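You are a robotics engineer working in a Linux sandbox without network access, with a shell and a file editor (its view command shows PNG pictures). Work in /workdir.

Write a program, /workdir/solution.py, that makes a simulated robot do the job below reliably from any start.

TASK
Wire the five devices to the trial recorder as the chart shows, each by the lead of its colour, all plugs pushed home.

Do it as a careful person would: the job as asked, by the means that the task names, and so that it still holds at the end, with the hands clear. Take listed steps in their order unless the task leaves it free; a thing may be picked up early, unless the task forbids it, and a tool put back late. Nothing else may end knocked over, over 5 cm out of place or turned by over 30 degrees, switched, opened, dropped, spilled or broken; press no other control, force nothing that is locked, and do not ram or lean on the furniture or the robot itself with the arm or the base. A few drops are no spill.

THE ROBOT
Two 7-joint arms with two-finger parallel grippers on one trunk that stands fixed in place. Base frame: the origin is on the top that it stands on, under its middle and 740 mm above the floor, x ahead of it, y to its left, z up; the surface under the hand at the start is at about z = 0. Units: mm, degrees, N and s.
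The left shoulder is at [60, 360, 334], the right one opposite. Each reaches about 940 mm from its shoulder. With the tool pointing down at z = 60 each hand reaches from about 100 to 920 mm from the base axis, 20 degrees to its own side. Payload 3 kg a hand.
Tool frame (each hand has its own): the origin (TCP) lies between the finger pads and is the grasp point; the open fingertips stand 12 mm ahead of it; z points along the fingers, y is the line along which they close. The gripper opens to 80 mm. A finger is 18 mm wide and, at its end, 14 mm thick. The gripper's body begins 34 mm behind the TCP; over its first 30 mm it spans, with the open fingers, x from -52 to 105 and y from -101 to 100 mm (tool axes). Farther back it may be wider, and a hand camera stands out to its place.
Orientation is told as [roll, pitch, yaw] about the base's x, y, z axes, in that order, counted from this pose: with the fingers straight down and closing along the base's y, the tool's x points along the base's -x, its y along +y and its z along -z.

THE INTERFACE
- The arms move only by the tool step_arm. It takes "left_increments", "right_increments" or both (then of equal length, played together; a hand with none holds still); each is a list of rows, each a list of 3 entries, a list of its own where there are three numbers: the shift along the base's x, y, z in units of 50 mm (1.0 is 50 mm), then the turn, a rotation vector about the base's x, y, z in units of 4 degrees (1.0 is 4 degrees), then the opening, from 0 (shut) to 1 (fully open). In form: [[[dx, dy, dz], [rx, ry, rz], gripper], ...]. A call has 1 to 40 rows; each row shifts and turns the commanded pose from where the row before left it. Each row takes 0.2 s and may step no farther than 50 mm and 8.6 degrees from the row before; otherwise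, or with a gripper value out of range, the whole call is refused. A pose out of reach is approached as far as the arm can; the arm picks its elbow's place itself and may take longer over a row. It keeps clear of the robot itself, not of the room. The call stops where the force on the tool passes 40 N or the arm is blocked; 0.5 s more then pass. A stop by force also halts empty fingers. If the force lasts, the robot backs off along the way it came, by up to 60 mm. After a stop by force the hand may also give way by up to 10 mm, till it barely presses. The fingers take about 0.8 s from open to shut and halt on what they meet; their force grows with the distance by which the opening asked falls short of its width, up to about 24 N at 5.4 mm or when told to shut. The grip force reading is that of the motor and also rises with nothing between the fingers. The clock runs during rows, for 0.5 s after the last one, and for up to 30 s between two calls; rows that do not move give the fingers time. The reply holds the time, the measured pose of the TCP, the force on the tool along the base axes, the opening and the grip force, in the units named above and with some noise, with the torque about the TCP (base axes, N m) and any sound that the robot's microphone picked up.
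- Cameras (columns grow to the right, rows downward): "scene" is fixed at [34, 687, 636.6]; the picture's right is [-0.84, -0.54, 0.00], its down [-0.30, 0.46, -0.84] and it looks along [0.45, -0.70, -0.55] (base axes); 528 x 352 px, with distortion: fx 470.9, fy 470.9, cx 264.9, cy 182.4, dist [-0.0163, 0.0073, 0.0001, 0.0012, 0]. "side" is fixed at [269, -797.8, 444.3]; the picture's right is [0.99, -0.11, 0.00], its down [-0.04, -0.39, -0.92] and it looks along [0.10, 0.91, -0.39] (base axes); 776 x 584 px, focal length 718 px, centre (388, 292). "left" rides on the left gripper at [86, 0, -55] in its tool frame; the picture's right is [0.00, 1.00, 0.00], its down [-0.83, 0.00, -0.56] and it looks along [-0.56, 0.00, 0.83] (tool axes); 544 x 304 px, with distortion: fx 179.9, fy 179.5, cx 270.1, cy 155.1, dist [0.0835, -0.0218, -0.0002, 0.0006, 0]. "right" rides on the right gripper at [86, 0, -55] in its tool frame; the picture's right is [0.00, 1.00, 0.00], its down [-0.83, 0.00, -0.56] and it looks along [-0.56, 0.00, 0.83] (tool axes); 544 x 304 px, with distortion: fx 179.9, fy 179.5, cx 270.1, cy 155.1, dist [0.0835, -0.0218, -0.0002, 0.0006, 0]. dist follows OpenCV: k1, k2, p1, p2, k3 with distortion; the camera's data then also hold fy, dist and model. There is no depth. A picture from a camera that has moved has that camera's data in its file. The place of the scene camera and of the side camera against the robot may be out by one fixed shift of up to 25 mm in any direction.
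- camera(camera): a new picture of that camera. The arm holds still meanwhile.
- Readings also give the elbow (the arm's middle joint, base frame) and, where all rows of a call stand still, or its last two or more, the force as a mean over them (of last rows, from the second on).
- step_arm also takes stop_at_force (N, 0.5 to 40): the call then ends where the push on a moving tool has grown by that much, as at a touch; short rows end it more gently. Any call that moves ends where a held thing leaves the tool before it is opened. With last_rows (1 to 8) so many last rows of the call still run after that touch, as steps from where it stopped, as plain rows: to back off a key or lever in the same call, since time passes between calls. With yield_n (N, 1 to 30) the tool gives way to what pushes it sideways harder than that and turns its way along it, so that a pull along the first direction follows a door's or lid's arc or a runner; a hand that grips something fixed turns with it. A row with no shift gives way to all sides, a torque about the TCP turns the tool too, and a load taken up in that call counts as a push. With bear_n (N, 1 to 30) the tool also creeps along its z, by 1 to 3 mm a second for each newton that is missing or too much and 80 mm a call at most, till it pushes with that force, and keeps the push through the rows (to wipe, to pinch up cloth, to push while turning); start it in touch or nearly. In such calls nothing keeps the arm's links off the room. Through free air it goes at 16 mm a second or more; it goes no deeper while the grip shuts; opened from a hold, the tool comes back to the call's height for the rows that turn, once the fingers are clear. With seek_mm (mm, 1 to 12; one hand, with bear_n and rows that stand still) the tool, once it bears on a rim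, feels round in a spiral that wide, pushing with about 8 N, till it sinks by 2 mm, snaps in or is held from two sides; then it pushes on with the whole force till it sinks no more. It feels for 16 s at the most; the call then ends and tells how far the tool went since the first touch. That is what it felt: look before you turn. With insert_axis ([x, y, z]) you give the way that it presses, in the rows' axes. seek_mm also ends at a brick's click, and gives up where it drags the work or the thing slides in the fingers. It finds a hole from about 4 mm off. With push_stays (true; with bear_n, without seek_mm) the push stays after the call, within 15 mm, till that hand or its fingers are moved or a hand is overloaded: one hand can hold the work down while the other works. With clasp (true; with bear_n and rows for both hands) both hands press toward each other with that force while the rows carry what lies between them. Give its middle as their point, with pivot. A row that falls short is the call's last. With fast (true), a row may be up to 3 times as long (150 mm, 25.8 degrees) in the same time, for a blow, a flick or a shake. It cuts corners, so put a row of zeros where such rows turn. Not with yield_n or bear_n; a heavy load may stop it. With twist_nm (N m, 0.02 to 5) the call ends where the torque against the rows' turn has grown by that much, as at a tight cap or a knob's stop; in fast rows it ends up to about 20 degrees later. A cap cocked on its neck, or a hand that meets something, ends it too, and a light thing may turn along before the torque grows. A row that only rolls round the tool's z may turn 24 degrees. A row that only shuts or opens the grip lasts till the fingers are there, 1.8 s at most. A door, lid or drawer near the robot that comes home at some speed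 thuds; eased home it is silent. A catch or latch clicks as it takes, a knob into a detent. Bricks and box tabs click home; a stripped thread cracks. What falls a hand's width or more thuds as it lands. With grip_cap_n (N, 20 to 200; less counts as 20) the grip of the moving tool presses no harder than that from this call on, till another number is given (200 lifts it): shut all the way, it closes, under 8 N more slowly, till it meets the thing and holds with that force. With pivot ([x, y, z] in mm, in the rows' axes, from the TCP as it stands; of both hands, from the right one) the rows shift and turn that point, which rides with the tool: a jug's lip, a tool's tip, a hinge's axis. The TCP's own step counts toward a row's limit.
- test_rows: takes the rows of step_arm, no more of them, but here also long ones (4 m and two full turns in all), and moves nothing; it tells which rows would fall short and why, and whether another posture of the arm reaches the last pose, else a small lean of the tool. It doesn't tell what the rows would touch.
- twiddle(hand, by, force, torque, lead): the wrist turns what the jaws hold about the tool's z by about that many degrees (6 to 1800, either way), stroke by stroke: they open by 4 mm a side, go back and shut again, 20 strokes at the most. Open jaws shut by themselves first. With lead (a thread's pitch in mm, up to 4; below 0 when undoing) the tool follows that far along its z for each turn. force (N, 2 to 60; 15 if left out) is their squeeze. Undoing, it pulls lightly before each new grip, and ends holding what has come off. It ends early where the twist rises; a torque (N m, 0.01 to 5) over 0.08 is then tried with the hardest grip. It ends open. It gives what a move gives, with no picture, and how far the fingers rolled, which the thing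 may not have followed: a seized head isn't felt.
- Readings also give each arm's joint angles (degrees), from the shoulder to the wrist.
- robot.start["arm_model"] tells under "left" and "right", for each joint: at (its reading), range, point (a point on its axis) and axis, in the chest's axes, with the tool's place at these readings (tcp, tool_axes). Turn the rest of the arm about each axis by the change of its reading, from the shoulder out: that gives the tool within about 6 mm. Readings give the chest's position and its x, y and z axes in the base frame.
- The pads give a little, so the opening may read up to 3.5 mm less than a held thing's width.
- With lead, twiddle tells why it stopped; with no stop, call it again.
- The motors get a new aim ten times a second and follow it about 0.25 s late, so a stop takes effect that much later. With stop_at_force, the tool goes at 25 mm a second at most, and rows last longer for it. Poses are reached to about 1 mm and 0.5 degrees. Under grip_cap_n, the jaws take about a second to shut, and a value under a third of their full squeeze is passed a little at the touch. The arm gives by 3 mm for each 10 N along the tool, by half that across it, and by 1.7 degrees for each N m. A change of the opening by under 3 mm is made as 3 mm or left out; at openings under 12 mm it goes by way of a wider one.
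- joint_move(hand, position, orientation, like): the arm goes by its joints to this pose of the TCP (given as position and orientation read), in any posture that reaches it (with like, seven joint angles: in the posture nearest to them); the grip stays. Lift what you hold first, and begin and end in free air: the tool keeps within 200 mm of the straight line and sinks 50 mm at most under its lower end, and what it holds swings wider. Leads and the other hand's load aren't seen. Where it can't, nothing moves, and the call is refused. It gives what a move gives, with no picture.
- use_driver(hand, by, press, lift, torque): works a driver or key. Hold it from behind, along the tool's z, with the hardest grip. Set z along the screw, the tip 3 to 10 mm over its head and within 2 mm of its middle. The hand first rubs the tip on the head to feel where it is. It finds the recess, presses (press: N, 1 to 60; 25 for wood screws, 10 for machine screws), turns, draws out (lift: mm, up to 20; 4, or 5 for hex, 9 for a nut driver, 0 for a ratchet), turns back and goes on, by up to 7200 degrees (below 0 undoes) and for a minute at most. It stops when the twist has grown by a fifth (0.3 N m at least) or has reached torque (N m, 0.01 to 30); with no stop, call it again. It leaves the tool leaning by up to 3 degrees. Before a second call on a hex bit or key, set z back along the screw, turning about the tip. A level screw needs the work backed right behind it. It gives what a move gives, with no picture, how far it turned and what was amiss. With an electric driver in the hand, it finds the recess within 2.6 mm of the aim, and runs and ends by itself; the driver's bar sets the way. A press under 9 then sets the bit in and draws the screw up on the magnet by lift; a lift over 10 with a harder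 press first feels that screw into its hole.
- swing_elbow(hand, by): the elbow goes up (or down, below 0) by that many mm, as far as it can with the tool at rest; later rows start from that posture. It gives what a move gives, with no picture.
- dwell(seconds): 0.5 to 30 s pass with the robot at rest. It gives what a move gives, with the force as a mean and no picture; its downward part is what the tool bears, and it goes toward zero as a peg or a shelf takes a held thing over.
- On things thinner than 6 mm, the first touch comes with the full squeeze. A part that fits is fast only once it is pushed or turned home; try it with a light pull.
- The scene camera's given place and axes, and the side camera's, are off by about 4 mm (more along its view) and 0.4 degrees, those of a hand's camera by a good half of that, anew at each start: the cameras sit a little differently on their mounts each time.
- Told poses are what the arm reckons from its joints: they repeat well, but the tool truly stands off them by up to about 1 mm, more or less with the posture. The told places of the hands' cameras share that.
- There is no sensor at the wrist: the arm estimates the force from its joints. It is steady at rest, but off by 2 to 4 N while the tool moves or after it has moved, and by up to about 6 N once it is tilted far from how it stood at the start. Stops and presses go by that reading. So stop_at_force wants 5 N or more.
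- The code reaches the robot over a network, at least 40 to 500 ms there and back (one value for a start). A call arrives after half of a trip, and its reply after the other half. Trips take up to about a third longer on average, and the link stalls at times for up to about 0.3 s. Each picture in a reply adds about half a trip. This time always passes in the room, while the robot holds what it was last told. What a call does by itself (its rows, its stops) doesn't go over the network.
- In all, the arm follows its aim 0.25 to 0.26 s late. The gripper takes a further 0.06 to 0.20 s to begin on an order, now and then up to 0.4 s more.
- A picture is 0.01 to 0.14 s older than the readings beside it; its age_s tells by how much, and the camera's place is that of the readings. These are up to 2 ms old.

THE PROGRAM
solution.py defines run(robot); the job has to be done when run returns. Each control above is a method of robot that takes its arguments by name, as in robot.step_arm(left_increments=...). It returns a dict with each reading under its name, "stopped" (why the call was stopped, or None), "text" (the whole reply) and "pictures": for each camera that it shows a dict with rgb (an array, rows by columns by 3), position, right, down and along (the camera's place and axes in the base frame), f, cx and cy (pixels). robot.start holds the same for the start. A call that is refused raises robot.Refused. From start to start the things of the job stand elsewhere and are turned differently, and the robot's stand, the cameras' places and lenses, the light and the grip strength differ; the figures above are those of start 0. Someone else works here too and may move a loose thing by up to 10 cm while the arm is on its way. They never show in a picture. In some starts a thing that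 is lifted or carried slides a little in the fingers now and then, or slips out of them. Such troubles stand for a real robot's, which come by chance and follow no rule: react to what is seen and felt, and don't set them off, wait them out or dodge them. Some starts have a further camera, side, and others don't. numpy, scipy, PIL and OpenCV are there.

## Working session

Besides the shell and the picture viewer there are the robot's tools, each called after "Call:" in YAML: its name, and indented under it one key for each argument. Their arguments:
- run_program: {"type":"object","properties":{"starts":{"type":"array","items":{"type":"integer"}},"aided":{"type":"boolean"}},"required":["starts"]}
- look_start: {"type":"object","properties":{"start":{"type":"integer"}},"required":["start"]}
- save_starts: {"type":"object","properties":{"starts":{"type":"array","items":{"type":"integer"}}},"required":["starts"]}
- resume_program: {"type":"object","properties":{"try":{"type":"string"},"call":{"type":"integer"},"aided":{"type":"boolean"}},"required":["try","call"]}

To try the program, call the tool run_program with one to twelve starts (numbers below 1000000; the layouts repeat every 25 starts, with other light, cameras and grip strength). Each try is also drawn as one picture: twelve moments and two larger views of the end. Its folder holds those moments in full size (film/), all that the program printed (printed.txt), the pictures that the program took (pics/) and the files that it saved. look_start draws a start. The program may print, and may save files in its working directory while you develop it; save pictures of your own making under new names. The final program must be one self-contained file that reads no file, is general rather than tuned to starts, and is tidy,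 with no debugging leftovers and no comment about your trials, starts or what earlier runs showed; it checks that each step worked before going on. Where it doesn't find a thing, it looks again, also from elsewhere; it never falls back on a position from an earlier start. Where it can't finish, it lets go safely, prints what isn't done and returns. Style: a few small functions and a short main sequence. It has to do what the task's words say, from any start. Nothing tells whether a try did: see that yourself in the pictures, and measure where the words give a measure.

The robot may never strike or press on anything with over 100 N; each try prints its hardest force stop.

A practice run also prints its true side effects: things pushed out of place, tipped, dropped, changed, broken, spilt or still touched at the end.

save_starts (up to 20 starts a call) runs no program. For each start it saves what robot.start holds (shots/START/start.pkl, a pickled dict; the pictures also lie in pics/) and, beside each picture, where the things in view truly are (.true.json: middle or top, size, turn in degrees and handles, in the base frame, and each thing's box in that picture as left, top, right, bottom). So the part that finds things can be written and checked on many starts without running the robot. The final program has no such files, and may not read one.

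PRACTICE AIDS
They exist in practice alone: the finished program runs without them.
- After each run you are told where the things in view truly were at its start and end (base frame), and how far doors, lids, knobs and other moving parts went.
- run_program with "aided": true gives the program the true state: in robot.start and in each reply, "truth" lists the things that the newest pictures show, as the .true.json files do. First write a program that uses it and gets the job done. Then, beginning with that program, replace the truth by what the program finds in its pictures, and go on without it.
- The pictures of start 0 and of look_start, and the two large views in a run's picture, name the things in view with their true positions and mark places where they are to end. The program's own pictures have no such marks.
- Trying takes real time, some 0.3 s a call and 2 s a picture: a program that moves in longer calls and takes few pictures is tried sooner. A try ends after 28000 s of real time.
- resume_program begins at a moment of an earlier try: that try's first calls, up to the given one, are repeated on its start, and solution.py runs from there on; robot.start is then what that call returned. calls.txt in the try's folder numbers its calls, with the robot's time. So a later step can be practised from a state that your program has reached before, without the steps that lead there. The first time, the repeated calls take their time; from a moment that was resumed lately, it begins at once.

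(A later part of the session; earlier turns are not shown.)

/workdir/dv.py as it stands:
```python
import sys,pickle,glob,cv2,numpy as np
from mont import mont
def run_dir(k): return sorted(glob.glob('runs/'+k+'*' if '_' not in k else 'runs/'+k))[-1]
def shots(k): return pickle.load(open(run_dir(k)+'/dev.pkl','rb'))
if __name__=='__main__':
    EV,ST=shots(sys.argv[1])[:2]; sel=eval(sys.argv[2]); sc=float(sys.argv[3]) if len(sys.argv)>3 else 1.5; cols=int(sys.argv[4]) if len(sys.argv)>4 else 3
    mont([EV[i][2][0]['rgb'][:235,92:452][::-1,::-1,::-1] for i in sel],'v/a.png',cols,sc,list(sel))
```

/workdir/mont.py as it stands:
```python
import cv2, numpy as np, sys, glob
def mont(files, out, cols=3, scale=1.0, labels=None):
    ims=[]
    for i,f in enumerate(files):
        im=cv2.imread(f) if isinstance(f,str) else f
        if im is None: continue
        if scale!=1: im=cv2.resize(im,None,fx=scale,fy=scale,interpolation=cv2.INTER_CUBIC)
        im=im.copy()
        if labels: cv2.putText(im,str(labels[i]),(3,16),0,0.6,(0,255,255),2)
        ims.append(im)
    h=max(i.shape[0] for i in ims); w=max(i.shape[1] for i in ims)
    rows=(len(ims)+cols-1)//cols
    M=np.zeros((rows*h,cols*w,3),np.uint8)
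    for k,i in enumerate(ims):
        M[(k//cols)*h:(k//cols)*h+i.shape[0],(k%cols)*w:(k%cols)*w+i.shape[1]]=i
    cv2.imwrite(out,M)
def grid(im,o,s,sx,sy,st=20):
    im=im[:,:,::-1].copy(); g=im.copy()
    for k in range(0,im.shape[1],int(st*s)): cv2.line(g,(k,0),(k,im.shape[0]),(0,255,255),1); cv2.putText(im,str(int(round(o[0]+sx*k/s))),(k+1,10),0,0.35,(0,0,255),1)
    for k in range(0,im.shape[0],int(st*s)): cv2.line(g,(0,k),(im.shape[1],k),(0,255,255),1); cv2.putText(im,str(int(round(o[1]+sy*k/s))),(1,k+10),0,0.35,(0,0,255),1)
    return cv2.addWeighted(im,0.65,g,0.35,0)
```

Call:
run_program:
  starts: [0,1,2,3,4,5,6,7,8,9,10,11]

```text
start 0: the program ran to its end; ended at 1025 s after 436 calls; force stops 2, the hardest at 48 N; side effects: rr blue lead is still touched; picture: runs/013_start0/film.png
truly, at the start (base frame, mm): green lead middle [236.0, 91.0, 3.0]; green plug middle [354.0, 154.0, 7.0], turned -71.0 degrees; green plug middle [368.0, 109.0, 8.0], turned -72.0 degrees; blue lead middle [336.0, 249.0, 3.0]; blue plug middle [461.0, 263.0, 7.0], turned -94.0 degrees; blue plug middle [457.0, 216.0, 7.0], turned -94.0 degrees; orange lead middle [350.0, 111.0, 3.0]; orange plug middle [474.0, 121.0, 7.0], turned -96.0 degrees; orange plug middle [470.0, 73.0, 7.0], turned -97.0 degrees; red lead middle [286.0, -201.0, 3.0]; red plug middle [409.0, -256.0, 8.0], turned -124.0 degrees; red plug middle [381.0, -296.0, 8.0], turned -124.0 degrees; black lead middle [356.0, -114.0, 3.0]; black plug middle [475.0, -148.0, 6.0], turned -117.0 degrees; black plug middle [453.0, -190.0, 6.0], turned -117.0 degrees; wiring chart middle [737.0, 15.0, 173.0], turned -89.0 degrees
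truly, at the end (base frame, mm): green lead middle [413.0, 193.0, 23.0]; green plug middle [504.0, 48.0, 35.0], turned 89.0 degrees; green plug middle [504.0, 355.0, 35.0], turned -89.0 degrees; blue lead middle [442.0, 117.0, 59.0]; blue plug middle [494.0, 269.0, 35.0], turned -87.0 degrees; blue plug middle [495.0, 0.0, 35.0], turned -90.0 degrees; orange lead middle [444.0, -18.0, 34.0]; orange plug middle [495.0, 95.0, 35.0], turned -89.0 degrees; orange plug middle [339.0, -113.0, 10.0], turned 126.0 degrees; red lead middle [375.0, -150.0, 15.0]; red plug middle [504.0, -96.0, 35.0], turned -90.0 degrees; red plug middle [504.0, -195.0, 35.0], turned -90.0 degrees; black lead middle [393.0, -180.0, 19.0]; black plug middle [493.0, -49.0, 35.0], turned -86.0 degrees; black plug middle [493.0, -310.0, 35.0], turned -92.0 degrees; wiring chart middle [737.0, 15.0, 173.0], turned -89.0 degrees
Not done: the orange plug is not home in the device's HEAT socket.
Not done: the black plug is not home in the device's SCREEN socket.
cycles 24 calls 343 real 1430

start 1: the program ran to its end; ended at 856 s after 451 calls; force stops 0; side effects: none; picture: runs/013_start1/film.png
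truly, at the start (base frame, mm): green lead middle [312.0, 156.0, 3.0]; green plug middle [427.0, 226.0, 8.0], turned -69.0 degrees; green plug middle [444.0, 181.0, 8.0], turned -69.0 degrees; blue lead middle [216.0, 221.0, 3.0]; blue plug middle [303.0, 312.0, 7.0], turned -55.0 degrees; blue plug middle [331.0, 273.0, 7.0], turned -55.0 degrees; orange lead middle [293.0, 21.0, 3.0]; orange plug middle [378.0, 112.0, 7.0], turned -53.0 degrees; orange plug middle [407.0, 74.0, 7.0], turned -56.0 degrees; red lead middle [333.0, -102.0, 3.0]; red plug middle [465.0, -124.0, 8.0], turned -107.0 degrees; red plug middle [449.0, -168.0, 8.0], turned -109.0 degrees; black lead middle [219.0, -46.0, 5.0]; black plug middle [345.0, -56.0, 6.0], turned -106.0 degrees; black plug middle [327.0, -103.0, 6.0], turned -104.0 degrees; wiring chart middle [733.0, -17.0, 173.0], turned -89.0 degrees
truly, at the end (base frame, mm): green lead middle [408.0, 252.0, 16.0]; green plug middle [504.0, 405.0, 35.0], turned -90.0 degrees; green plug middle [503.0, 98.0, 35.0], turned -90.0 degrees; blue lead middle [336.0, 123.0, 10.0]; blue plug middle [495.0, 50.0, 35.0], turned -91.0 degrees; blue plug middle [281.0, 275.0, 7.0], turned -33.0 degrees; orange lead middle [374.0, 191.0, 16.0]; orange plug middle [495.0, 235.0, 35.0], turned -90.0 degrees; orange plug middle [494.0, 146.0, 35.0], turned -90.0 degrees; red lead middle [374.0, -96.0, 15.0]; red plug middle [503.0, -46.0, 35.0], turned -90.0 degrees; red plug middle [503.0, -145.0, 35.0], turned -90.0 degrees; black lead middle [345.0, -86.0, 11.0]; black plug middle [493.0, 1.0, 35.0], turned -88.0 degrees; black plug middle [369.0, -107.0, 8.0], turned -11.0 degrees; wiring chart middle [733.0, -17.0, 173.0], turned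 -89.0 degrees
Not done: the blue plug is not home in the device's CAM socket.
Not done: the black plug is not home in the device's SCREEN socket.
cycles 24 calls 357 real 1119

start 2: the program ran to its end; ended at 793 s after 385 calls; force stops 1, the hardest at 40 N; side effects: none; picture: runs/013_start2/film.png
truly, at the start (base frame, mm): green lead middle [233.0, 70.0, 3.0]; green plug middle [367.0, 73.0, 8.0], turned -99.0 degrees; green plug middle [359.0, 26.0, 8.0], turned -99.0 degrees; blue lead middle [220.0, 153.0, 3.0]; blue plug middle [340.0, 187.0, 7.0], turned -85.0 degrees; blue plug middle [344.0, 139.0, 7.0], turned -85.0 degrees; orange lead middle [278.0, -101.0, 3.0]; orange plug middle [390.0, -46.0, 7.0], turned -75.0 degrees; orange plug middle [403.0, -92.0, 7.0], turned -75.0 degrees; red lead middle [294.0, -285.0, 3.0]; red plug middle [423.0, -323.0, 8.0], turned -117.0 degrees; red plug middle [401.0, -366.0, 8.0], turned -117.0 degrees; black lead middle [217.0, -205.0, 3.0]; black plug middle [334.0, -165.0, 6.0], turned -82.0 degrees; black plug middle [341.0, -213.0, 6.0], turned -83.0 degrees; wiring chart middle [689.0, -65.0, 173.0], turned -90.0 degrees
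truly, at the end (base frame, mm): green lead middle [357.0, 152.0, 17.0]; green plug middle [454.0, 305.0, 35.0], turned -89.0 degrees; green plug middle [454.0, -2.0, 35.0], turned -91.0 degrees; blue lead middle [293.0, 51.0, 10.0]; blue plug middle [304.0, 226.0, 7.0], turned -54.0 degrees; blue plug middle [445.0, -49.0, 35.0], turned -91.0 degrees; orange lead middle [332.0, 88.0, 18.0]; orange plug middle [445.0, 46.0, 35.0], turned -90.0 degrees; orange plug middle [445.0, 135.0, 35.0], turned -90.0 degrees; red lead middle [332.0, -196.0, 17.0]; red plug middle [454.0, -245.0, 35.0], turned -90.0 degrees; red plug middle [454.0, -146.0, 35.0], turned -90.0 degrees; black lead middle [218.0, -205.0, 3.0]; black plug middle [334.0, -165.0, 6.0], turned -82.0 degrees; black plug middle [341.0, -213.0, 6.0], turned -83.0 degrees
Not done: the blue plug is not home in the device's CAM socket.
Not done: the black plug is not home in the recorder's SCREEN socket.
Not done: the black plug is not home in the device's SCREEN socket.
cycles 24 calls 292 real 915

start 3: the program ran to its end; ended at 530 s after 279 calls; force stops 0; side effects: none; picture: runs/013_start3/film.png
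truly, at the start (base frame, mm): green lead middle [302.0, 149.0, 3.0]; green plug middle [430.0, 114.0, 8.0], turned -115.0 degrees; green plug middle [411.0, 71.0, 8.0], turned -115.0 degrees; blue lead middle [203.0, 192.0, 4.0]; blue plug middle [319.0, 250.0, 7.0], turned -74.0 degrees; blue plug middle [325.0, 199.0, 7.0], turned -73.0 degrees; orange lead middle [328.0, -55.0, 3.0]; orange plug middle [434.0, 8.0, 7.0], turned -66.0 degrees; orange plug middle [453.0, -36.0, 7.0], turned -67.0 degrees; red lead middle [322.0, -211.0, 3.0]; red plug middle [452.0, -176.0, 8.0], turned -86.0 degrees; red plug middle [455.0, -224.0, 8.0], turned -86.0 degrees; black lead middle [237.0, -163.0, 3.0]; black plug middle [339.0, -93.0, 6.0], turned -66.0 degrees; black plug middle [358.0, -137.0, 6.0], turned -68.0 degrees; wiring chart middle [735.0, 73.0, 173.0], turned -91.0 degrees
truly, at the end (base frame, mm): green lead middle [407.0, 202.0, 19.0]; green plug middle [504.0, 355.0, 35.0], turned -90.0 degrees; green plug middle [504.0, 48.0, 35.0], turned -90.0 degrees; blue lead middle [396.0, 136.0, 21.0]; blue plug middle [495.0, 270.0, 35.0], turned -91.0 degrees; blue plug middle [495.0, 0.0, 34.0], turned -90.0 degrees; orange lead middle [375.0, 141.0, 15.0]; orange plug middle [495.0, 185.0, 35.0], turned -90.0 degrees; orange plug middle [495.0, 97.0, 35.0], turned -92.0 degrees; red lead middle [375.0, -140.0, 15.0]; red plug middle [504.0, -96.0, 35.0], turned -90.0 degrees; red plug middle [503.0, -195.0, 35.0], turned -91.0 degrees; black lead middle [391.0, -181.0, 20.0]; black plug middle [492.0, -50.0, 35.0], turned -84.0 degrees; black plug middle [492.0, -309.0, 35.0], turned -93.0 degrees; wiring chart middle [735.0, 73.0, 173.0], turned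 -91.0 degrees
cycles 12 calls 224 real 763

start 4: the program ran to its end; ended at 826 s after 403 calls; force stops 0; side effects: none; picture: runs/013_start4/film.png
truly, at the start (base frame, mm): green lead middle [227.0, 18.0, 3.0]; green plug middle [341.0, 87.0, 8.0], turned -70.0 degrees; green plug middle [358.0, 42.0, 8.0], turned -70.0 degrees; blue lead middle [294.0, 295.0, 3.0]; blue plug middle [419.0, 287.0, 7.0], turned -104.0 degrees; blue plug middle [407.0, 241.0, 7.0], turned -104.0 degrees; orange lead middle [331.0, 5.0, 5.0]; orange plug middle [459.0, 12.0, 7.0], turned -107.0 degrees; orange plug middle [444.0, -33.0, 7.0], turned -107.0 degrees; red lead middle [353.0, -241.0, 3.0]; red plug middle [481.0, -285.0, 8.0], turned -123.0 degrees; red plug middle [455.0, -325.0, 8.0], turned -123.0 degrees; black lead middle [305.0, -140.0, 3.0]; black plug middle [421.0, -183.0, 6.0], turned -122.0 degrees; black plug middle [396.0, -223.0, 6.0], turned -122.0 degrees; wiring chart middle [730.0, -31.0, 173.0], turned -90.0 degrees
truly, at the end (base frame, mm): green lead middle [410.0, 138.0, 24.0]; green plug middle [503.0, 305.0, 35.0], turned -90.0 degrees; green plug middle [504.0, -2.0, 35.0], turned -90.0 degrees; blue lead middle [421.0, 85.0, 22.0]; blue plug middle [495.0, -50.0, 35.0], turned -90.0 degrees; blue plug middle [494.0, 219.0, 35.0], turned -89.0 degrees; orange lead middle [380.0, 66.0, 16.0]; orange plug middle [495.0, 135.0, 35.0], turned -89.0 degrees; orange plug middle [495.0, 46.0, 35.0], turned -90.0 degrees; red lead middle [381.0, -194.0, 17.0]; red plug middle [504.0, -245.0, 35.0], turned -90.0 degrees; red plug middle [503.0, -146.0, 35.0], turned -90.0 degrees; black lead middle [349.0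, -102.0, 11.0]; black plug middle [493.0, -98.0, 36.0], turned -90.0 degrees; black plug middle [400.0, -222.0, 6.0], turned -132.0 degrees; wiring chart middle [730.0, -31.0, 173.0], turned -90.0 degrees
Not done: the black plug is not home in the device's SCREEN socket.
cycles 24 calls 312 real 1116

start 5: the program ran to its end; ended at 898 s after 461 calls; force stops 2, the hardest at 61 N; side effects: none; picture: runs/013_start5/film.png
truly, at the start (base frame, mm): green lead middle [330.0, 196.0, 3.0]; green plug middle [464.0, 194.0, 8.0], turned -102.0 degrees; green plug middle [454.0, 147.0, 8.0], turned -102.0 degrees; blue lead middle [293.0, 350.0, 3.0]; blue plug middle [415.0, 322.0, 7.0], turned -114.0 degrees; blue plug middle [396.0, 278.0, 7.0], turned -114.0 degrees; orange lead middle [293.0, 65.0, 3.0]; orange plug middle [409.0, 16.0, 7.0], turned -124.0 degrees; orange plug middle [382.0, -24.0, 7.0], turned -124.0 degrees; red lead middle [329.0, -217.0, 3.0]; red plug middle [448.0, -277.0, 8.0], turned -126.0 degrees; red plug middle [421.0, -317.0, 8.0], turned -128.0 degrees; black lead middle [322.0, -136.0, 3.0]; black plug middle [443.0, -154.0, 6.0], turned -105.0 degrees; black plug middle [429.0, -200.0, 6.0], turned -110.0 degrees; wiring chart middle [733.0, 24.0, 173.0], turned -88.0 degrees
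truly, at the end (base frame, mm): green lead middle [419.0, 196.0, 23.0]; green plug middle [503.0, 355.0, 35.0], turned -90.0 degrees; green plug middle [503.0, 48.0, 35.0], turned -90.0 degrees; blue lead middle [401.0, 131.0, 23.0]; blue plug middle [494.0, 0.0, 35.0], turned 90.0 degrees; blue plug middle [495.0, 270.0, 35.0], turned -90.0 degrees; orange lead middle [391.0, 147.0, 9.0]; orange plug middle [415.0, 37.0, 7.0], turned -170.0 degrees; orange plug middle [495.0, 96.0, 34.0], turned -90.0 degrees; red lead middle [374.0, -143.0, 17.0]; red plug middle [503.0, -96.0, 35.0], turned -90.0 degrees; red plug middle [504.0, -195.0, 35.0], turned -90.0 degrees; black lead middle [392.0, -181.0, 9.0]; black plug middle [483.0, -35.0, 7.0], turned -76.0 degrees; black plug middle [492.0, -309.0, 33.0], turned -94.0 degrees; wiring chart middle [733.0, 24.0, 173.0], turned -88.0 degrees
Not done: the orange plug is not home in the device's HEAT socket.
Not done: the black plug is not home in the recorder's SCREEN socket.
cycles 24 calls 370 real 1158

start 6: the program ran to its end; ended at 897 s after 411 calls; force stops 1, the hardest at 40 N; side effects: none; picture: runs/013_start6/film.png
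truly, at the start (base frame, mm): green lead middle [186.0, 42.0, 3.0]; green plug middle [320.0, 55.0, 8.0], turned -95.0 degrees; green plug middle [315.0, 7.0, 8.0], turned -95.0 degrees; blue lead middle [349.0, 118.0, 3.0]; blue plug middle [451.0, 191.0, 7.0], turned -65.0 degrees; blue plug middle [471.0, 147.0, 7.0], turned -65.0 degrees; orange lead middle [311.0, 34.0, 5.0]; orange plug middle [432.0, 12.0, 7.0], turned -113.0 degrees; orange plug middle [413.0, -32.0, 7.0], turned -113.0 degrees; red lead middle [194.0, -212.0, 6.0]; red plug middle [327.0, -212.0, 8.0], turned -100.0 degrees; red plug middle [315.0, -272.0, 7.0], turned -115.0 degrees; black lead middle [268.0, -182.0, 3.0]; black plug middle [363.0, -106.0, 6.0], turned -67.0 degrees; black plug middle [391.0, -150.0, 6.0], turned -65.0 degrees; wiring chart middle [726.0, 17.0, 173.0], turned -89.0 degrees
truly, at the end (base frame, mm): green lead middle [406.0, 202.0, 23.0]; green plug middle [504.0, 355.0, 35.0], turned -90.0 degrees; green plug middle [502.0, 48.0, 35.0], turned -90.0 degrees; blue lead middle [394.0, 135.0, 19.0]; blue plug middle [494.0, 269.0, 35.0], turned -88.0 degrees; blue plug middle [495.0, 1.0, 36.0], turned -93.0 degrees; orange lead middle [387.0, 133.0, 17.0]; orange plug middle [495.0, 96.0, 35.0], turned -91.0 degrees; orange plug middle [495.0, 185.0, 35.0], turned -90.0 degrees; red lead middle [375.0, -149.0, 15.0]; red plug middle [504.0, -96.0, 35.0], turned -90.0 degrees; red plug middle [504.0, -195.0, 35.0], turned -90.0 degrees; black lead middle [328.0, -118.0, 11.0]; black plug middle [492.0, -52.0, 35.0], turned -80.0 degrees; black plug middle [375.0, -170.0, 7.0], turned -63.0 degrees; wiring chart middle [726.0, 17.0, 173.0], turned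 -89.0 degrees
Not done: the black plug is not home in the recorder's SCREEN socket.
Not done: the black plug is not home in the device's SCREEN socket.
cycles 24 calls 319 real 1169

start 7: the program ran to its end; ended at 972 s after 476 calls; force stops 1, the hardest at 56 N; side effects: none; picture: runs/013_start7/film.png
truly, at the start (base frame, mm): green lead middle [261.0, 107.0, 3.0]; green plug middle [383.0, 163.0, 8.0], turned -76.0 degrees; green plug middle [394.0, 116.0, 8.0], turned -76.0 degrees; blue lead middle [338.0, 194.0, 3.0]; blue plug middle [440.0, 266.0, 7.0], turned -66.0 degrees; blue plug middle [460.0, 223.0, 7.0], turned -66.0 degrees; orange lead middle [255.0, -26.0, 3.0]; orange plug middle [378.0, -1.0, 7.0], turned -89.0 degrees; orange plug middle [379.0, -49.0, 7.0], turned -89.0 degrees; red lead middle [261.0, -292.0, 3.0]; red plug middle [390.0, -257.0, 8.0], turned -85.0 degrees; red plug middle [394.0, -305.0, 8.0], turned -85.0 degrees; black lead middle [320.0, -216.0, 3.0]; black plug middle [431.0, -162.0, 6.0], turned -74.0 degrees; black plug middle [444.0, -208.0, 6.0], turned -74.0 degrees; wiring chart middle [732.0, 52.0, 173.0], turned -88.0 degrees
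truly, at the end (base frame, mm): green lead middle [388.0, 185.0, 21.0]; green plug middle [318.0, 215.0, 8.0], turned -85.0 degrees; green plug middle [503.0, 48.0, 35.0], turned -91.0 degrees; blue lead middle [401.0, 172.0, 15.0]; blue plug middle [495.0, 271.0, 35.0], turned -92.0 degrees; blue plug middle [480.0, -2.0, 7.0], turned -116.0 degrees; orange lead middle [390.0, 234.0, 15.0]; orange plug middle [392.0, 247.0, 14.0], turned 170.0 degrees; orange plug middle [426.0, 110.0, 9.0], turned -129.0 degrees; red lead middle [374.0, -140.0, 17.0]; red plug middle [502.0, -96.0, 35.0], turned -90.0 degrees; red plug middle [503.0, -195.0, 35.0], turned -90.0 degrees; black lead middle [394.0, -180.0, 17.0]; black plug middle [493.0, -49.0, 35.0], turned -87.0 degrees; black plug middle [493.0, -310.0, 35.0], turned -91.0 degrees; wiring chart middle [732.0, 52.0, 173.0], turned -88.0 degrees
Not done: the green plug is not home in the device's MIC socket.
Not done: the blue plug is not home in the device's CAM socket.
Not done: the orange plug is not home in the device's HEAT socket.
Not done: the orange plug is not home in the recorder's HEAT socket.
Not done: the green plug is not home in the recorder's MIC socket.
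Not done: the blue plug is not home in the recorder's CAM socket.
cycles 24 calls 382 real 1360

start 8: the program ran to its end; ended at 759 s after 399 calls; force stops 1, the hardest at 40 N; side effects: none; picture: runs/013_start8/film.png
truly, at the start (base frame, mm): green lead middle [220.0, 155.0, 3.0]; green plug middle [352.0, 141.0, 8.0], turned -105.0 degrees; green plug middle [340.0, 96.0, 8.0], turned -105.0 degrees; blue lead middle [252.0, 213.0, 4.0]; blue plug middle [342.0, 301.0, 7.0], turned -57.0 degrees; blue plug middle [368.0, 261.0, 7.0], turned -57.0 degrees; orange lead middle [348.0, 52.0, 3.0]; orange plug middle [473.0, 55.0, 7.0], turned -100.0 degrees; orange plug middle [465.0, 8.0, 7.0], turned -100.0 degrees; red lead middle [245.0, -357.0, 3.0]; red plug middle [335.0, -258.0, 8.0], turned -53.0 degrees; red plug middle [364.0, -296.0, 8.0], turned -53.0 degrees; black lead middle [265.0, -95.0, 3.0]; black plug middle [388.0, -78.0, 6.0], turned -93.0 degrees; black plug middle [385.0, -126.0, 6.0], turned -94.0 degrees; wiring chart middle [727.0, 93.0, 173.0], turned -91.0 degrees
truly, at the end (base frame, mm): green lead middle [410.0, 191.0, 26.0]; green plug middle [503.0, 355.0, 35.0], turned -90.0 degrees; green plug middle [504.0, 48.0, 35.0], turned -90.0 degrees; blue lead middle [394.0, 139.0, 21.0]; blue plug middle [495.0, 1.0, 35.0], turned 87.0 degrees; blue plug middle [494.0, 269.0, 35.0], turned 92.0 degrees; orange lead middle [375.0, 143.0, 16.0]; orange plug middle [495.0, 185.0, 35.0], turned -90.0 degrees; orange plug middle [495.0, 97.0, 35.0], turned -92.0 degrees; red lead middle [375.0, -148.0, 17.0]; red plug middle [503.0, -96.0, 35.0], turned -90.0 degrees; red plug middle [503.0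, -195.0, 35.0], turned -90.0 degrees; black lead middle [406.0, -158.0, 23.0]; black plug middle [492.0, -49.0, 35.0], turned -88.0 degrees; black plug middle [492.0, -306.0, 35.0], turned -100.0 degrees; wiring chart middle [727.0, 93.0, 173.0], turned -91.0 degrees
cycles 20 calls 317 real 1105

start 9: the program ran to its end; ended at 819 s after 383 calls; force stops 1, the hardest at 40 N; side effects: none; picture: runs/013_start9/film.png
truly, at the start (base frame, mm): green lead middle [244.0, 206.0, 4.0]; green plug middle [366.0, 150.0, 8.0], turned -126.0 degrees; green plug middle [336.0, 110.0, 8.0], turned -124.0 degrees; blue lead middle [340.0, 367.0, 3.0]; blue plug middle [458.0, 327.0, 7.0], turned -120.0 degrees; blue plug middle [434.0, 285.0, 7.0], turned -120.0 degrees; orange lead middle [332.0, 116.0, 3.0]; orange plug middle [457.0, 117.0, 7.0], turned -101.0 degrees; orange plug middle [448.0, 69.0, 7.0], turned -101.0 degrees; red lead middle [339.0, -254.0, 3.0]; red plug middle [459.0, -313.0, 8.0], turned -127.0 degrees; red plug middle [430.0, -352.0, 8.0], turned -127.0 degrees; black lead middle [331.0, -112.0, 3.0]; black plug middle [454.0, -121.0, 6.0], turned -105.0 degrees; black plug middle [441.0, -167.0, 6.0], turned -105.0 degrees; wiring chart middle [729.0, 41.0, 173.0], turned -90.0 degrees
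truly, at the end (base frame, mm): green lead middle [409.0, 212.0, 22.0]; green plug middle [503.0, 355.0, 35.0], turned -90.0 degrees; green plug middle [503.0, 48.0, 35.0], turned -91.0 degrees; blue lead middle [413.0, 134.0, 25.0]; blue plug middle [495.0, 0.0, 35.0], turned -91.0 degrees; blue plug middle [495.0, 269.0, 35.0], turned -88.0 degrees; orange lead middle [375.0, 142.0, 15.0]; orange plug middle [495.0, 185.0, 35.0], turned -90.0 degrees; orange plug middle [495.0, 96.0, 35.0], turned -90.0 degrees; red lead middle [373.0, -144.0, 17.0]; red plug middle [503.0, -96.0, 35.0], turned -90.0 degrees; red plug middle [503.0, -195.0, 35.0], turned -89.0 degrees; black lead middle [394.0, -179.0, 17.0]; black plug middle [493.0, -49.0, 35.0], turned -89.0 degrees; black plug middle [493.0, -310.0, 34.0], turned -90.0 degrees; wiring chart middle [729.0, 41.0, 173.0], turned -90.0 degrees
cycles 19 calls 302 real 1103

start 10: the program ran to its end; ended at 806 s after 406 calls; force stops 2, the hardest at 61 N; side effects: none; picture: runs/013_start10/film.png
truly, at the start (base frame, mm): green lead middle [298.0, 185.0, 3.0]; green plug middle [430.0, 193.0, 8.0], turned -93.0 degrees; green plug middle [427.0, 145.0, 8.0], turned -98.0 degrees; blue lead middle [221.0, 230.0, 4.0]; blue plug middle [328.0, 296.0, 7.0], turned -66.0 degrees; blue plug middle [340.0, 263.0, 7.0], turned -66.0 degrees; orange lead middle [268.0, -69.0, 3.0]; orange plug middle [372.0, 1.0, 7.0], turned -67.0 degrees; orange plug middle [390.0, -44.0, 7.0], turned -68.0 degrees; red lead middle [326.0, -272.0, 3.0]; red plug middle [455.0, -237.0, 8.0], turned -85.0 degrees; red plug middle [459.0, -285.0, 8.0], turned -85.0 degrees; black lead middle [215.0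, -126.0, 3.0]; black plug middle [335.0, -99.0, 7.0], turned -87.0 degrees; black plug middle [338.0, -145.0, 6.0], turned -87.0 degrees; wiring chart middle [736.0, 17.0, 173.0], turned -90.0 degrees
truly, at the end (base frame, mm): green lead middle [412.0, 187.0, 23.0]; green plug middle [503.0, 355.0, 35.0], turned -89.0 degrees; green plug middle [504.0, 48.0, 35.0], turned -91.0 degrees; blue lead middle [407.0, 132.0, 32.0]; blue plug middle [495.0, 0.0, 35.0], turned -90.0 degrees; blue plug middle [495.0, 269.0, 35.0], turned -89.0 degrees; orange lead middle [382.0, 128.0, 22.0]; orange plug middle [495.0, 96.0, 35.0], turned -91.0 degrees; orange plug middle [495.0, 185.0, 35.0], turned -90.0 degrees; red lead middle [382.0, -150.0, 17.0]; red plug middle [504.0, -195.0, 35.0], turned -90.0 degrees; red plug middle [503.0, -96.0, 35.0], turned -90.0 degrees; black lead middle [339.0, 6.0, 12.0]; black plug middle [395.0, 113.0, 10.0], turned -83.0 degrees; black plug middle [493.0, -48.0, 34.0], turned -90.0 degrees; wiring chart middle [736.0, 17.0, 173.0], turned -90.0 degrees
Not done: the black plug is not home in the device's SCREEN socket.
cycles 24 calls 312 real 1088

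start 11: the program ran to its end; ended at 782 s after 390 calls; force stops 0; side effects: none; picture: runs/013_start11/film.png
truly, at the start (base frame, mm): green lead middle [312.0, 266.0, 4.0]; green plug middle [440.0, 247.0, 8.0], turned -114.0 degrees; green plug middle [430.0, 192.0, 8.0], turned -110.0 degrees; blue lead middle [358.0, 273.0, 4.0]; blue plug middle [455.0, 351.0, 7.0], turned -60.0 degrees; blue plug middle [478.0, 309.0, 7.0], turned -61.0 degrees; orange lead middle [305.0, 53.0, 3.0]; orange plug middle [413.0, 114.0, 7.0], turned -71.0 degrees; orange plug middle [430.0, 69.0, 7.0], turned -71.0 degrees; red lead middle [342.0, -169.0, 3.0]; red plug middle [469.0, -212.0, 8.0], turned -119.0 degrees; red plug middle [445.0, -254.0, 8.0], turned -119.0 degrees; black lead middle [243.0, -26.0, 3.0]; black plug middle [366.0, -11.0, 6.0], turned -93.0 degrees; black plug middle [362.0, -59.0, 6.0], turned -96.0 degrees; wiring chart middle [729.0, 43.0, 173.0], turned -91.0 degrees
truly, at the end (base frame, mm): green lead middle [313.0, 163.0, 7.0]; green plug middle [436.0, 220.0, 8.0], turned 119.0 degrees; green plug middle [431.0, 173.0, 8.0], turned 79.0 degrees; blue lead middle [360.0, 162.0, 24.0]; blue plug middle [495.0, 50.0, 35.0], turned -90.0 degrees; blue plug middle [329.0, 339.0, 9.0], turned -101.0 degrees; orange lead middle [383.0, 182.0, 15.0]; orange plug middle [494.0, 146.0, 35.0], turned -91.0 degrees; orange plug middle [495.0, 235.0, 35.0], turned -90.0 degrees; red lead middle [393.0, -106.0, 19.0]; red plug middle [504.0, -145.0, 35.0], turned -90.0 degrees; red plug middle [503.0, -46.0, 35.0], turned -90.0 degrees; black lead middle [393.0, -128.0, 35.0]; black plug middle [493.0, 2.0, 35.0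], turned -89.0 degrees; black plug middle [493.0, -260.0, 36.0], turned -90.0 degrees
Not done: the green plug is not home in the device's MIC socket.
Not done: the blue plug is not home in the device's CAM socket.
Not done: the green plug is not home in the recorder's MIC socket.
Not done: the black plug is not home in the recorder's SCREEN socket.
cycles 24 calls 299 real 987
```

```bash
cd /workdir
cat > sm.py <<'E'
import sys,re,glob
def summary(d,skip_ok=True):
    out=[];cur=None
    for l in open(d+'/dev.txt'):
        l=l.rstrip()
        if l.startswith('ROW'): out.append(['ROW '+re.sub(r'\s+',' ',l[4:])[:100]]); continue
        if l.startswith('SURVEY'):
            m=l.split(); cur=['p%s h%s/%s'%(m[1][3:],m[4],m[6])]; out.append(cur); continue
        if cur is None: continue
        if l.startswith(' plan'): plan=l.split()
        elif l.startswith(' aim'):
            m=l.split()
            if m[2]=='None': cur.append('AIMFAIL '+' '.join([plan[1][0],plan[2][:3],re.sub(r'\.\d','',plan[3]),plan[4],plan[8]]))
            else: cur.append(' '.join([m[2][0],m[3][:3],re.sub(r'\.\d','',m[4]),m[5].replace('yaw','y'),m[7].replace('skew','s'),m[8].replace('lean','l'),m[9].replace('hold','h'),m[11].replace('crowd0','c'),m[-1]]))
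        elif l.startswith('   grip'): cur.append('w'+l.split()[3])
        elif l.startswith(' take'):
            if l.split()[1]=='None': cur.append('NOTAKE')
        elif l.startswith(' plug_in'): cur.append('ok' if l.endswith(') HOME') else 'NOSNAP' if 'True' in l else 'NOTIN')
        elif l.startswith(' LAY'): cur.append('lay'+re.sub(r'\.\d|,0.0','',l.split()[1]))
        elif l.startswith(' PRESS'): cur.append(l.strip())
        elif l.startswith(' *'): cur.append(l.strip())
        elif l.startswith('   .t'):
            if 'pop' in l: cur.append('POP')
            if 'thud' in l: cur.append('THUD')
            if 'stopped' in l and 'sank' not in l: cur.append('!'+l.split('): ')[-1][:14].replace(' ','_')+re.sub(r'\.\d','',l.split()[1]))
    return out
if __name__=='__main__':
  for a in sys.argv[1:]:
    for d in sorted(glob.glob('runs/'+a),key=lambda d:int(re.findall(r'\d+',d)[-1])):
        print('==',d); n=0; line=''
        for c in summary(d):
            if len(c)==4 and c[-1]=='ok': line+=' '+c[1].split()[-1]; continue
            if line: print('  ok:'+line); line=''
            print(' '.join(c))
        if line: print('  ok:'+line)
E
python sm.py 013_start{0,1,2,4,5,6}
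```

```text
== runs/013_start0
ROW [509.55525288 -0.54809784 0. ] ['(-0.0,-0.6,9.6)', '(0.1,1.4,-1.6)']
  ok: recSTOP devSCREEN recSCREEN devSTOP devCAM recCAM devHEAT recHEAT
p40 h8/8 AIMFAIL l gre (368,118) yaw19 hold94
p43 h8/8 AIMFAIL l gre (368,118) yaw19 hold104
p46 h8/8 AIMFAIL l gre (368,118) yaw19 hold114
p49 h8/8 l gre (366,114) y15 s0 l6 h84 c.01 None w2.9 lay(332,50)
p52 h8/8 l gre (330,78) y35 s0 l6 h54 c.00 None w3.1 lay(340,26)
  ok: devMIC
p59 h9/9 r gre (352,182) y18 s0 l6 h94 c.00 None w2.9 lay(328,232)
p62 h9/9 r gre (318,191) y-61 s-12 l10 h26 c.03 recMIC w13.7 ok POP !the_force_on_t(434,-11,140)
p66 h7/7 l ora (463,143) y30 s-25 l6 h54 c.00 None w2.9 !the_force_on_t(381,104,45) lay(348,114)
p69 h7/7 l ora (377,106) y59 s0 l6 h54 c.00 None w2.9 !the_force_on_t(294,104,13) lay(334,104)
  ok: recHEAT
p76 h8/8 AIMFAIL r bla (507,-321) yaw-3 hold74
p79 h8/8 AIMFAIL r bla (508,-321) yaw-3 hold84
p82 h8/8 AIMFAIL r bla (508,-321) yaw-2 hold94
p85 h8/8 AIMFAIL r bla (507,-321) yaw-3 hold144
p88 h7/8 !the_force_on_t(461,47,40) PRESS recorder MIC True
== runs/013_start1
ROW [5.09876341e+02 4.97918038e+01 1.42108547e-14] ['(-1.5,0.0,2.8)', '(0.9,-0.3,-2.5)']
  ok: recMIC devMIC devHEAT recHEAT
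p24 h4/4 r blu (329,275) y24 s0 l6 h54 c.00 None w2.7 lay(268,246)
  ok: recCAM
p31 h5/5 l blu (288,250) y88 s0 l22 h26 c.00 devCAM w16.0 !the_arm_was_bl(382,286,73) !the_arm_was_bl(382,286,73) NOTIN lay(290,264)
p35 h5/5 l blu (281,272) y60 s0 l22 h26 c.00 devCAM NOTAKE
  ok: recSTOP devSTOP
p46 h7/7 l blu (281,272) y60 s0 l22 h26 c.00 devCAM NOTAKE
p49 h7/7 r bla (342,-51) y-22 s0 l6 h74 c.00 None w2.5 lay(374,10)
  ok: recSCREEN
p56 h8/8 r bla (337,-104) y-35 s0 l6 h94 c.00 None w2.4 lay(364,-184)
p59 h8/8 l blu (280,272) y57 s0 l22 h26 c.00 devCAM NOTAKE
p62 h8/8 r bla (345,-134) y-24 s0 l6 h104 c.00 None w2.4 lay(390,-204)
p65 h8/8 AIMFAIL r bla (369,-127) yaw-5 hold124
p68 h8/8 AIMFAIL r bla (368,-127) yaw-5 hold114
p71 h8/8 r bla (371,-124) y-5 s0 l6 h144 c.00 None w2.7 lay(394,-196)
p74 h8/8 r bla (373,-116) y34 s0 l6 h84 c.00 None w2.7 lay(394,-194)
p77 h8/8 r bla (368,-102) y61 s0 l6 h74 c.00 None w2.2 !the_force_on_t(335,-188,15) lay(394,-188)
p80 h8/8 r bla (365,-111) y68 s0 l6 h74 c.00 None w2.7 lay(392,-188)
p83 h8/8 r bla (365,-116) y73 s0 l6 h64 c.00 None w2.4 !the_force_on_t(344,-189,16) lay(394,-190)
p86 h8/8 r bla (366,-105) y81 s0 l6 h64 c.00 None w2.5 !the_force_on_t(344,-184,13) lay(394,-184)
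== runs/013_start2
ROW [ 4.59065585e+02 -5.02864470e+01 1.42108547e-14] ['(0.8,-0.3,-0.5)', '(0.9,0.2,0.0)']
p8 h0/0 l blu (337,186) y5 s0 l22 h26 c.00 devCAM NOTAKE
  ok: recMIC devMIC devSTOP recSTOP recHEAT devHEAT
p35 h6/6 l blu (341,138) y4 s0 l6 h64 c.00 None !the_force_on_t(292,133,13) w2.2 lay(258,156)
  ok: recCAM
p42 h7/7 r blu (326,180) y-6 s0 l6 h54 c.00 None w2.5 lay(290,236)
p45 h7/7 l blu (274,252) y55 s0 l22 h26 c.00 devCAM NOTAKE
p48 h7/7 l blu (274,251) y55 s0 l22 h26 c.00 devCAM NOTAKE
p51 h7/7 l blu (274,252) y55 s0 l22 h26 c.00 devCAM NOTAKE
p54 h7/7 AIMFAIL l bla (333,-166) yaw7 hold114
p57 h7/7 AIMFAIL l bla (333,-166) yaw7 hold124
p60 h7/7 AIMFAIL l bla (338,-214) yaw5 hold124
p63 h7/7 AIMFAIL l bla (333,-166) yaw7 hold134
p66 h7/7 AIMFAIL l bla (338,-214) yaw5 hold134
p69 h7/7 AIMFAIL l bla (333,-166) yaw6 hold144
p72 h7/7 AIMFAIL l bla (339,-215) yaw5 hold144
p75 h7/7 l blu (274,252) y55 s0 l22 h26 c.00 devCAM NOTAKE
p78 h7/7 AIMFAIL l bla (339,-213) yaw5 hold114
p81 h7/7 r blu (274,252) y56 s0 l10 h16 c.00 None w16.1 lay(278,252)
p84 h7/7 l blu (301,224) y36 s0 l22 h26 c.00 devCAM NOTAKE
== runs/013_start4
ROW [507.80835495 -50.77861733 0. ] ['(-0.5,2.2,-0.4)', '(1.0,-0.9,3.1)']
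  ok: recSCREEN devHEAT recHEAT devCAM recCAM recSTOP devSTOP
p36 h7/7 l gre (331,80) y18 s0 l6 h74 c.00 None w2.9 lay(336,148)
  ok: devMIC
p43 h8/8 l gre (352,39) y-43 s0 l6 h84 c.00 None w3.2 !the_force_on_t(308,0,45) lay(378,-28)
p46 h8/8 AIMFAIL r bla (396,-221) yaw-42 hold124
p49 h8/8 AIMFAIL r bla (396,-221) yaw-41 hold134
p52 h8/8 AIMFAIL r bla (396,-222) yaw-42 hold144
p55 h8/8 AIMFAIL r bla (397,-222) yaw-42 hold114
p58 h8/8 AIMFAIL r bla (397,-221) yaw-41 hold124
p61 h8/8 AIMFAIL r bla (396,-221) yaw-42 hold134
p64 h8/8 AIMFAIL r bla (396,-221) yaw-41 hold144
p67 h8/8 l gre (364,9) y-29 s25 l6 h144 c.00 None w3.2 !the_force_on_t(298,70,45) lay(380,-30)
p70 h8/8 l gre (381,26) y-15 s0 l6 h144 c.02 None w3.2 !the_force_on_t(286,81,44) lay(378,-28)
p73 h8/8 AIMFAIL l gre (373,79) yaw1 hold104
p76 h8/8 AIMFAIL l gre (375,79) yaw1 hold114
p79 h8/8 l gre (378,80) y1 s0 l6 h124 c.00 None w2.9 lay(348,142)
p82 h8/8 l gre (336,96) y-31 s0 l6 h54 c.00 None w2.9 lay(338,144)
  ok: recMIC
== runs/013_start5
ROW [ 5.10186504e+02 -4.61763915e-01 0.00000000e+00] ['(0.8,-0.8,-3.3)', '(-1.2,-0.7,3.4)']
  ok: recMIC recSCREEN devCAM recCAM recSTOP devSCREEN recHEAT devMIC
p40 h8/8 r red (410,-308) y-50 s0 l6 h84 c.07 None !the_force_on_t(366,-255,16) w0.0 NOTAKE
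p43 h8/8 r red (409,-306) y-51 s0 l6 h94 c.09 None w0.0 NOTAKE
p46 h8/8 r red (413,-306) y-57 s12 l10 h16 c.11 None w13.6 !the_force_on_t(393,-332,17) lay(394,-332)
  ok: devSTOP
p53 h9/9 l ora (424,9) y-67 s0 l6 h104 c.03 None !the_force_on_t(395,92,19) NOTAKE
p56 h9/9 l ora (424,10) y-68 s0 l6 h114 c.05 None NOTAKE
p59 h8/9 !the_force_on_t(463,95,40) PRESS recorder HEAT True
p61 h9/9 l ora (424,9) y-68 s0 l6 h114 c.03 None !the_force_on_t(390,101,18) NOTAKE
p64 h9/9 l ora (424,9) y-69 s28 l22 h16 c.18 None w16.4 !the_force_on_t(381,-11,17) lay(386,-12) POP !the_force_on_t(400,89,176)
p67 h8/8 AIMFAIL l ora (426,39) yaw-88 hold64
p70 h8/8 r blu (461,-15) y-51 s28 l27 h16 c.02 recCAM w16.4 POP NOSNAP
p74 h6/9 !the_force_on_t(459,-0,39) PRESS recorder CAM False
p76 h6/9 !the_force_on_t(462,-1,40) PRESS recorder CAM True
p78 h7/9 !the_force_on_t(461,269,40) PRESS device CAM True
p80 h8/9 PRESS recorder SCREEN False
p82 h8/9 PRESS recorder SCREEN False
== runs/013_start6
ROW [ 5.10027739e+02 -9.98889694e-01 1.42108547e-14] ['(3.1,-2.9,-1.7)', '(-1.1,-0.1,1.7)']
  ok: recHEAT devCAM recCAM
p20 h3/3 l ora (411,-32) y-23 s0 l16 h26 c.00 devHEAT w16.3 NOSNAP
p24 h3/4 !the_force_on_t(462,184,40) PRESS device HEAT True
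  ok: devMIC recMIC
p34 h6/6 r bla (361,-106) y24 s0 l10 h16 c.01 recSCREEN w20.2 NOTIN lay(394,-80)
  ok: recSCREEN recSTOP devSTOP
p50 h9/9 r bla (484,-156) y-11 s0 l6 h74 c.00 None w2.9 lay(394,-240)
p53 h9/9 AIMFAIL r bla (366,-183) yaw-14 hold124
p56 h9/9 AIMFAIL r bla (366,-183) yaw-14 hold134
p59 h9/9 AIMFAIL r bla (366,-184) yaw-14 hold144
p62 h9/9 AIMFAIL r bla (366,-184) yaw-14 hold124
p65 h9/9 AIMFAIL r bla (366,-183) yaw-14 hold134
p68 h9/9 AIMFAIL r bla (366,-183) yaw-14 hold144
p71 h9/9 r bla (359,-185) y-20 s0 l6 h144 c.00 None w2.6 lay(394,-254)
p74 h8/8 AIMFAIL r bla (504,-41) yaw11 hold84
p77 h8/8 r bla (396,-168) y47 s0 l6 h94 c.00 None w2.6 !the_force_on_t(315,-246,13) lay(394,-246)
p80 h8/8 AIMFAIL r bla (504,-41) yaw10 hold94
p83 h8/8 r bla (498,-45) y17 s0 l6 h84 c.00 None w0.0 NOTAKE
p86 h8/8 r bla (499,-46) y17 s0 l6 h94 c.00 None w0.0 NOTAKE
```

```bash
cd /workdir; python sm.py 013_start{3,7,8,9,10,11}
```

```text
== runs/013_start3
ROW [5.09872240e+02 2.60496586e-03 1.42108547e-14] ['(-0.0,-0.6,3.6)', '(-0.9,2.3,2.8)']
  ok: devSCREEN devHEAT recMIC devMIC recHEAT recSCREEN recSTOP devSTOP devCAM
p44 h9/9 r blu (343,187) y-24 s0 l6 h54 c.00 None w2.7 lay(314,228)
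  ok: recCAM
p51 h10/10
== runs/013_start7
ROW [ 5.10040162e+02 -6.28670229e-01 -1.42108547e-14] ['(-0.1,0.4,-2.8)', '(-1.6,-1.1,-3.8)']
  ok: recMIC recSCREEN devSCREEN recCAM devCAM
p28 h5/5 l red (380,-258) y5 s0 l6 h64 c.00 None w2.9 !the_force_on_t(346,-193,17) lay(394,-192)
  ok: recSTOP recHEAT devHEAT
p43 h8/8 r red (389,-298) y-50 s0 l6 h54 c.00 None w2.9 lay(362,-306)
p46 h8/8 r red (350,-324) y-58 s0 l16 h21 c.00 devSTOP NOTAKE
p49 h8/8 r red (350,-324) y-58 s0 l22 h26 c.00 devSTOP w13.7 NOTIN lay(354,-322)
  ok: devSTOP
p57 h9/9 l gre (450,203) y44 s0 l6 h64 c.27 None !the_force_on_t(415,170,20) NOTAKE
p60 h9/9 l gre (451,197) y39 s-25 l6 h114 c.09 None w5.0 !the_force_on_t(357,164,16) !the_force_on_t(359,161,13) NOTAKE
p63 h9/9 l gre (456,181) y26 s0 l16 h26 c.31 None w13.7 !the_force_on_t(387,264,45) lay(394,312) POP
  ok: devCAM
p70 h9/9 l gre (408,208) y-12 s0 l6 h104 c.00 None w2.9 !the_force_on_t(288,262,43) lay(394,322)
p73 h9/9 l gre (360,183) y123 s-28 l10 h16 c.26 None w13.7 !the_force_on_t(349,134,45) lay(312,150) POP
p76 h6/7 !the_force_on_t(463,185,39) PRESS device HEAT True
p78 h7/7 l gre (401,160) y-33 s0 l10 h16 c.03 devMIC w13.7 !the_force_on_t(419,254,72) NOTIN !the_force_on_t(416,259,73) lay(394,322)
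p81 h6/7 !the_force_on_t(460,184,40) PRESS device HEAT True
p83 h7/7 l gre (421,208) y-49 s0 l10 h26 c.00 devMIC w13.7 POP !the_force_on_t(394,267,67) NOTIN !the_force_on_t(395,270,67) lay(394,322) POP !the_force_on_t(400,251,94)
p86 h4/4 AIMFAIL l blu (475,2) yaw-33 hold26
== runs/013_start8
ROW [ 5.10346572e+02 -5.23674960e-01 1.42108547e-14] ['(-1.0,-2.2,-2.9)', '(0.5,0.4,-0.2)']
  ok: recSCREEN devSCREEN devSTOP devHEAT recHEAT
p28 h5/5 r blu (340,299) y33 s28 l10 h16 c.03 recCAM w16.2 NOSNAP
  ok: recCAM devCAM
p40 h7/7 l gre (390,162) y-47 s0 l6 h84 c.00 None w2.7 lay(354,246)
p43 h7/7 l gre (354,223) y-19 s0 l6 h54 c.00 None w2.7 lay(356,268)
  ok: devMIC
p50 h8/8 r red (376,-121) y50 s0 l6 h84 c.00 None !the_force_on_t(333,-176,13) w3.0 lay(326,-70)
  ok: recSTOP
p57 h9/9 AIMFAIL r gre (362,132) yaw-28 hold104
p60 h9/9 r gre (362,132) y-31 s0 l6 h114 c.00 None NOTAKE
p63 h9/9 r gre (363,132) y-31 s0 l6 h94 c.01 None w3.0 !the_force_on_t(262,94,47) !the_force_on_t(269,112,13) lay(332,50)
p66 h9/9 l gre (330,86) y-35 s0 l6 h94 c.00 None w3.0 !the_force_on_t(257,102,45) lay(330,36)
p69 h9/9 r gre (322,88) y-41 s0 l6 h94 c.00 None w2.7 !the_force_on_t(257,99,46) !the_force_on_t(257,105,13) lay(334,38)
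  ok: recMIC
p76 h10/10
== runs/013_start9
ROW [ 5.09309485e+02 -5.03993752e-01 -1.42108547e-14] ['(-1.0,-0.7,-2.6)', '(-1.6,0.9,2.9)']
  ok: recSCREEN recSTOP devSCREEN devCAM devSTOP devHEAT recHEAT recCAM
p40 h8/8 r gre (350,113) y-20 s0 l6 h104 c.00 None w2.8 lay(350,48)
p43 h8/8 l gre (354,60) y3 s0 l6 h54 c.00 None w2.8 lay(362,26)
  ok: recMIC
p50 h9/9 l gre (366,151) y-5 s-25 l6 h124 c.01 None w3.1 lay(350,222)
p53 h9/9 AIMFAIL r gre (344,179) yaw8 hold104
p56 h9/9 AIMFAIL r gre (343,179) yaw10 hold94
p59 h9/9 AIMFAIL r gre (344,179) yaw9 hold114
p62 h9/9 r gre (344,181) y12 s0 l6 h124 c.00 None !the_force_on_t(239,150,13) w3.2 lay(360,252)
p65 h9/9 l gre (354,218) y14 s0 l10 h26 c.01 devMIC w13.8 NOTIN lay(360,246)
  ok: devMIC
p73 h10/10
== runs/013_start10
ROW [ 5.09161743e+02 -3.68921809e-01 1.42108547e-14] ['(-0.8,-1.4,-3.6)', '(2.2,0.1,2.3)']
  ok: recMIC devMIC devSTOP recHEAT devHEAT recSTOP
p32 h6/6 l blu (338,260) y29 s0 l6 h64 c.00 None w2.2 lay(326,212)
  ok: devCAM recCAM
p43 h8/8 r bla (339,-134) y-66 s0 l6 h54 c.00 None w2.2 lay(360,-82)
  ok: recSCREEN
p50 h9/9 l bla (438,112) y-7 s0 l10 h16 c.31 None w20.1 !the_force_on_t(397,83,44) lay(388,48) !the_force_on_t(413,115,114)
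p53 h8/9 !the_force_on_t(462,48,39) PRESS recorder MIC True
p55 h9/9 AIMFAIL l bla (402,111) yaw1 hold124
p58 h9/9 AIMFAIL l bla (403,111) yaw-0 hold134
p61 h9/9 AIMFAIL l bla (403,111) yaw2 hold144
p64 h9/9 AIMFAIL l bla (403,111) yaw1 hold124
p67 h9/9 AIMFAIL l bla (403,111) yaw1 hold134
p70 h9/9 AIMFAIL l bla (403,112) yaw2 hold144
p73 h9/9 AIMFAIL l bla (403,111) yaw1 hold114
p78 h9/9 l bla (402,113) y2 s0 l10 h16 c.38 None w20.1 !the_force_on_t(382,112,21) NOTAKE
p81 h9/9 AIMFAIL l bla (394,110) yaw10 hold144
p84 h9/9 AIMFAIL l bla (395,111) yaw10 hold144
p87 h9/9 AIMFAIL l bla (395,110) yaw9 hold114
== runs/013_start11
ROW [5.10960425e+02 5.02366735e+01 1.42108547e-14] ['(1.5,0.0,-4.6)', '(0.1,-0.7,0.6)']
  ok: recSCREEN recHEAT devSTOP recSTOP devHEAT recCAM
p32 h6/6 l blu (429,279) y47 s0 l6 h54 c.00 None w2.3 lay(396,296)
p35 h5/5 l blu (376,327) y71 s0 l22 h26 c.00 devCAM w13.3 NOTAKE
p38 h5/5 l blu (376,325) y68 s0 l22 h26 c.00 devCAM w13.3 NOTAKE
p41 h5/5 l blu (379,325) y68 s0 l22 h26 c.00 devCAM w13.3 NOTAKE
p44 h5/5 AIMFAIL l blu (379,322) yaw69 hold26
p48 h5/5 r bla (376,-86) y-57 s0 l6 h64 c.00 None w2.7 lay(378,-166)
  ok: devSCREEN
p55 h6/6 AIMFAIL l gre (420,176) yaw-13 hold124
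p58 h6/6 l blu (381,323) y65 s12 l22 h26 c.00 devCAM w13.7 NOTAKE
p61 h6/6 AIMFAIL l gre (420,176) yaw-13 hold114
p64 h6/6 AIMFAIL l gre (421,176) yaw-13 hold134
p67 h6/6 AIMFAIL l gre (420,176) yaw-13 hold144
p70 h6/6 l blu (379,322) y70 s12 l27 h26 c.00 devCAM w13.3 NOTAKE
p73 h6/6 l blu (377,322) y73 s0 l10 h16 c.00 None w13.3 NOTAKE
p76 h6/6 l blu (378,323) y68 s0 l6 h54 c.00 None w5.1 lay(382,324)
p79 h6/6 l blu (327,342) y76 s0 l22 h26 c.00 devCAM w13.3 NOTAKE
p82 h6/6 l blu (329,341) y77 s0 l22 h26 c.00 devCAM w13.3 NOTAKE
p85 h6/6 l blu (329,341) y77 s0 l22 h26 c.00 devCAM w13.3 NOTAKE
```

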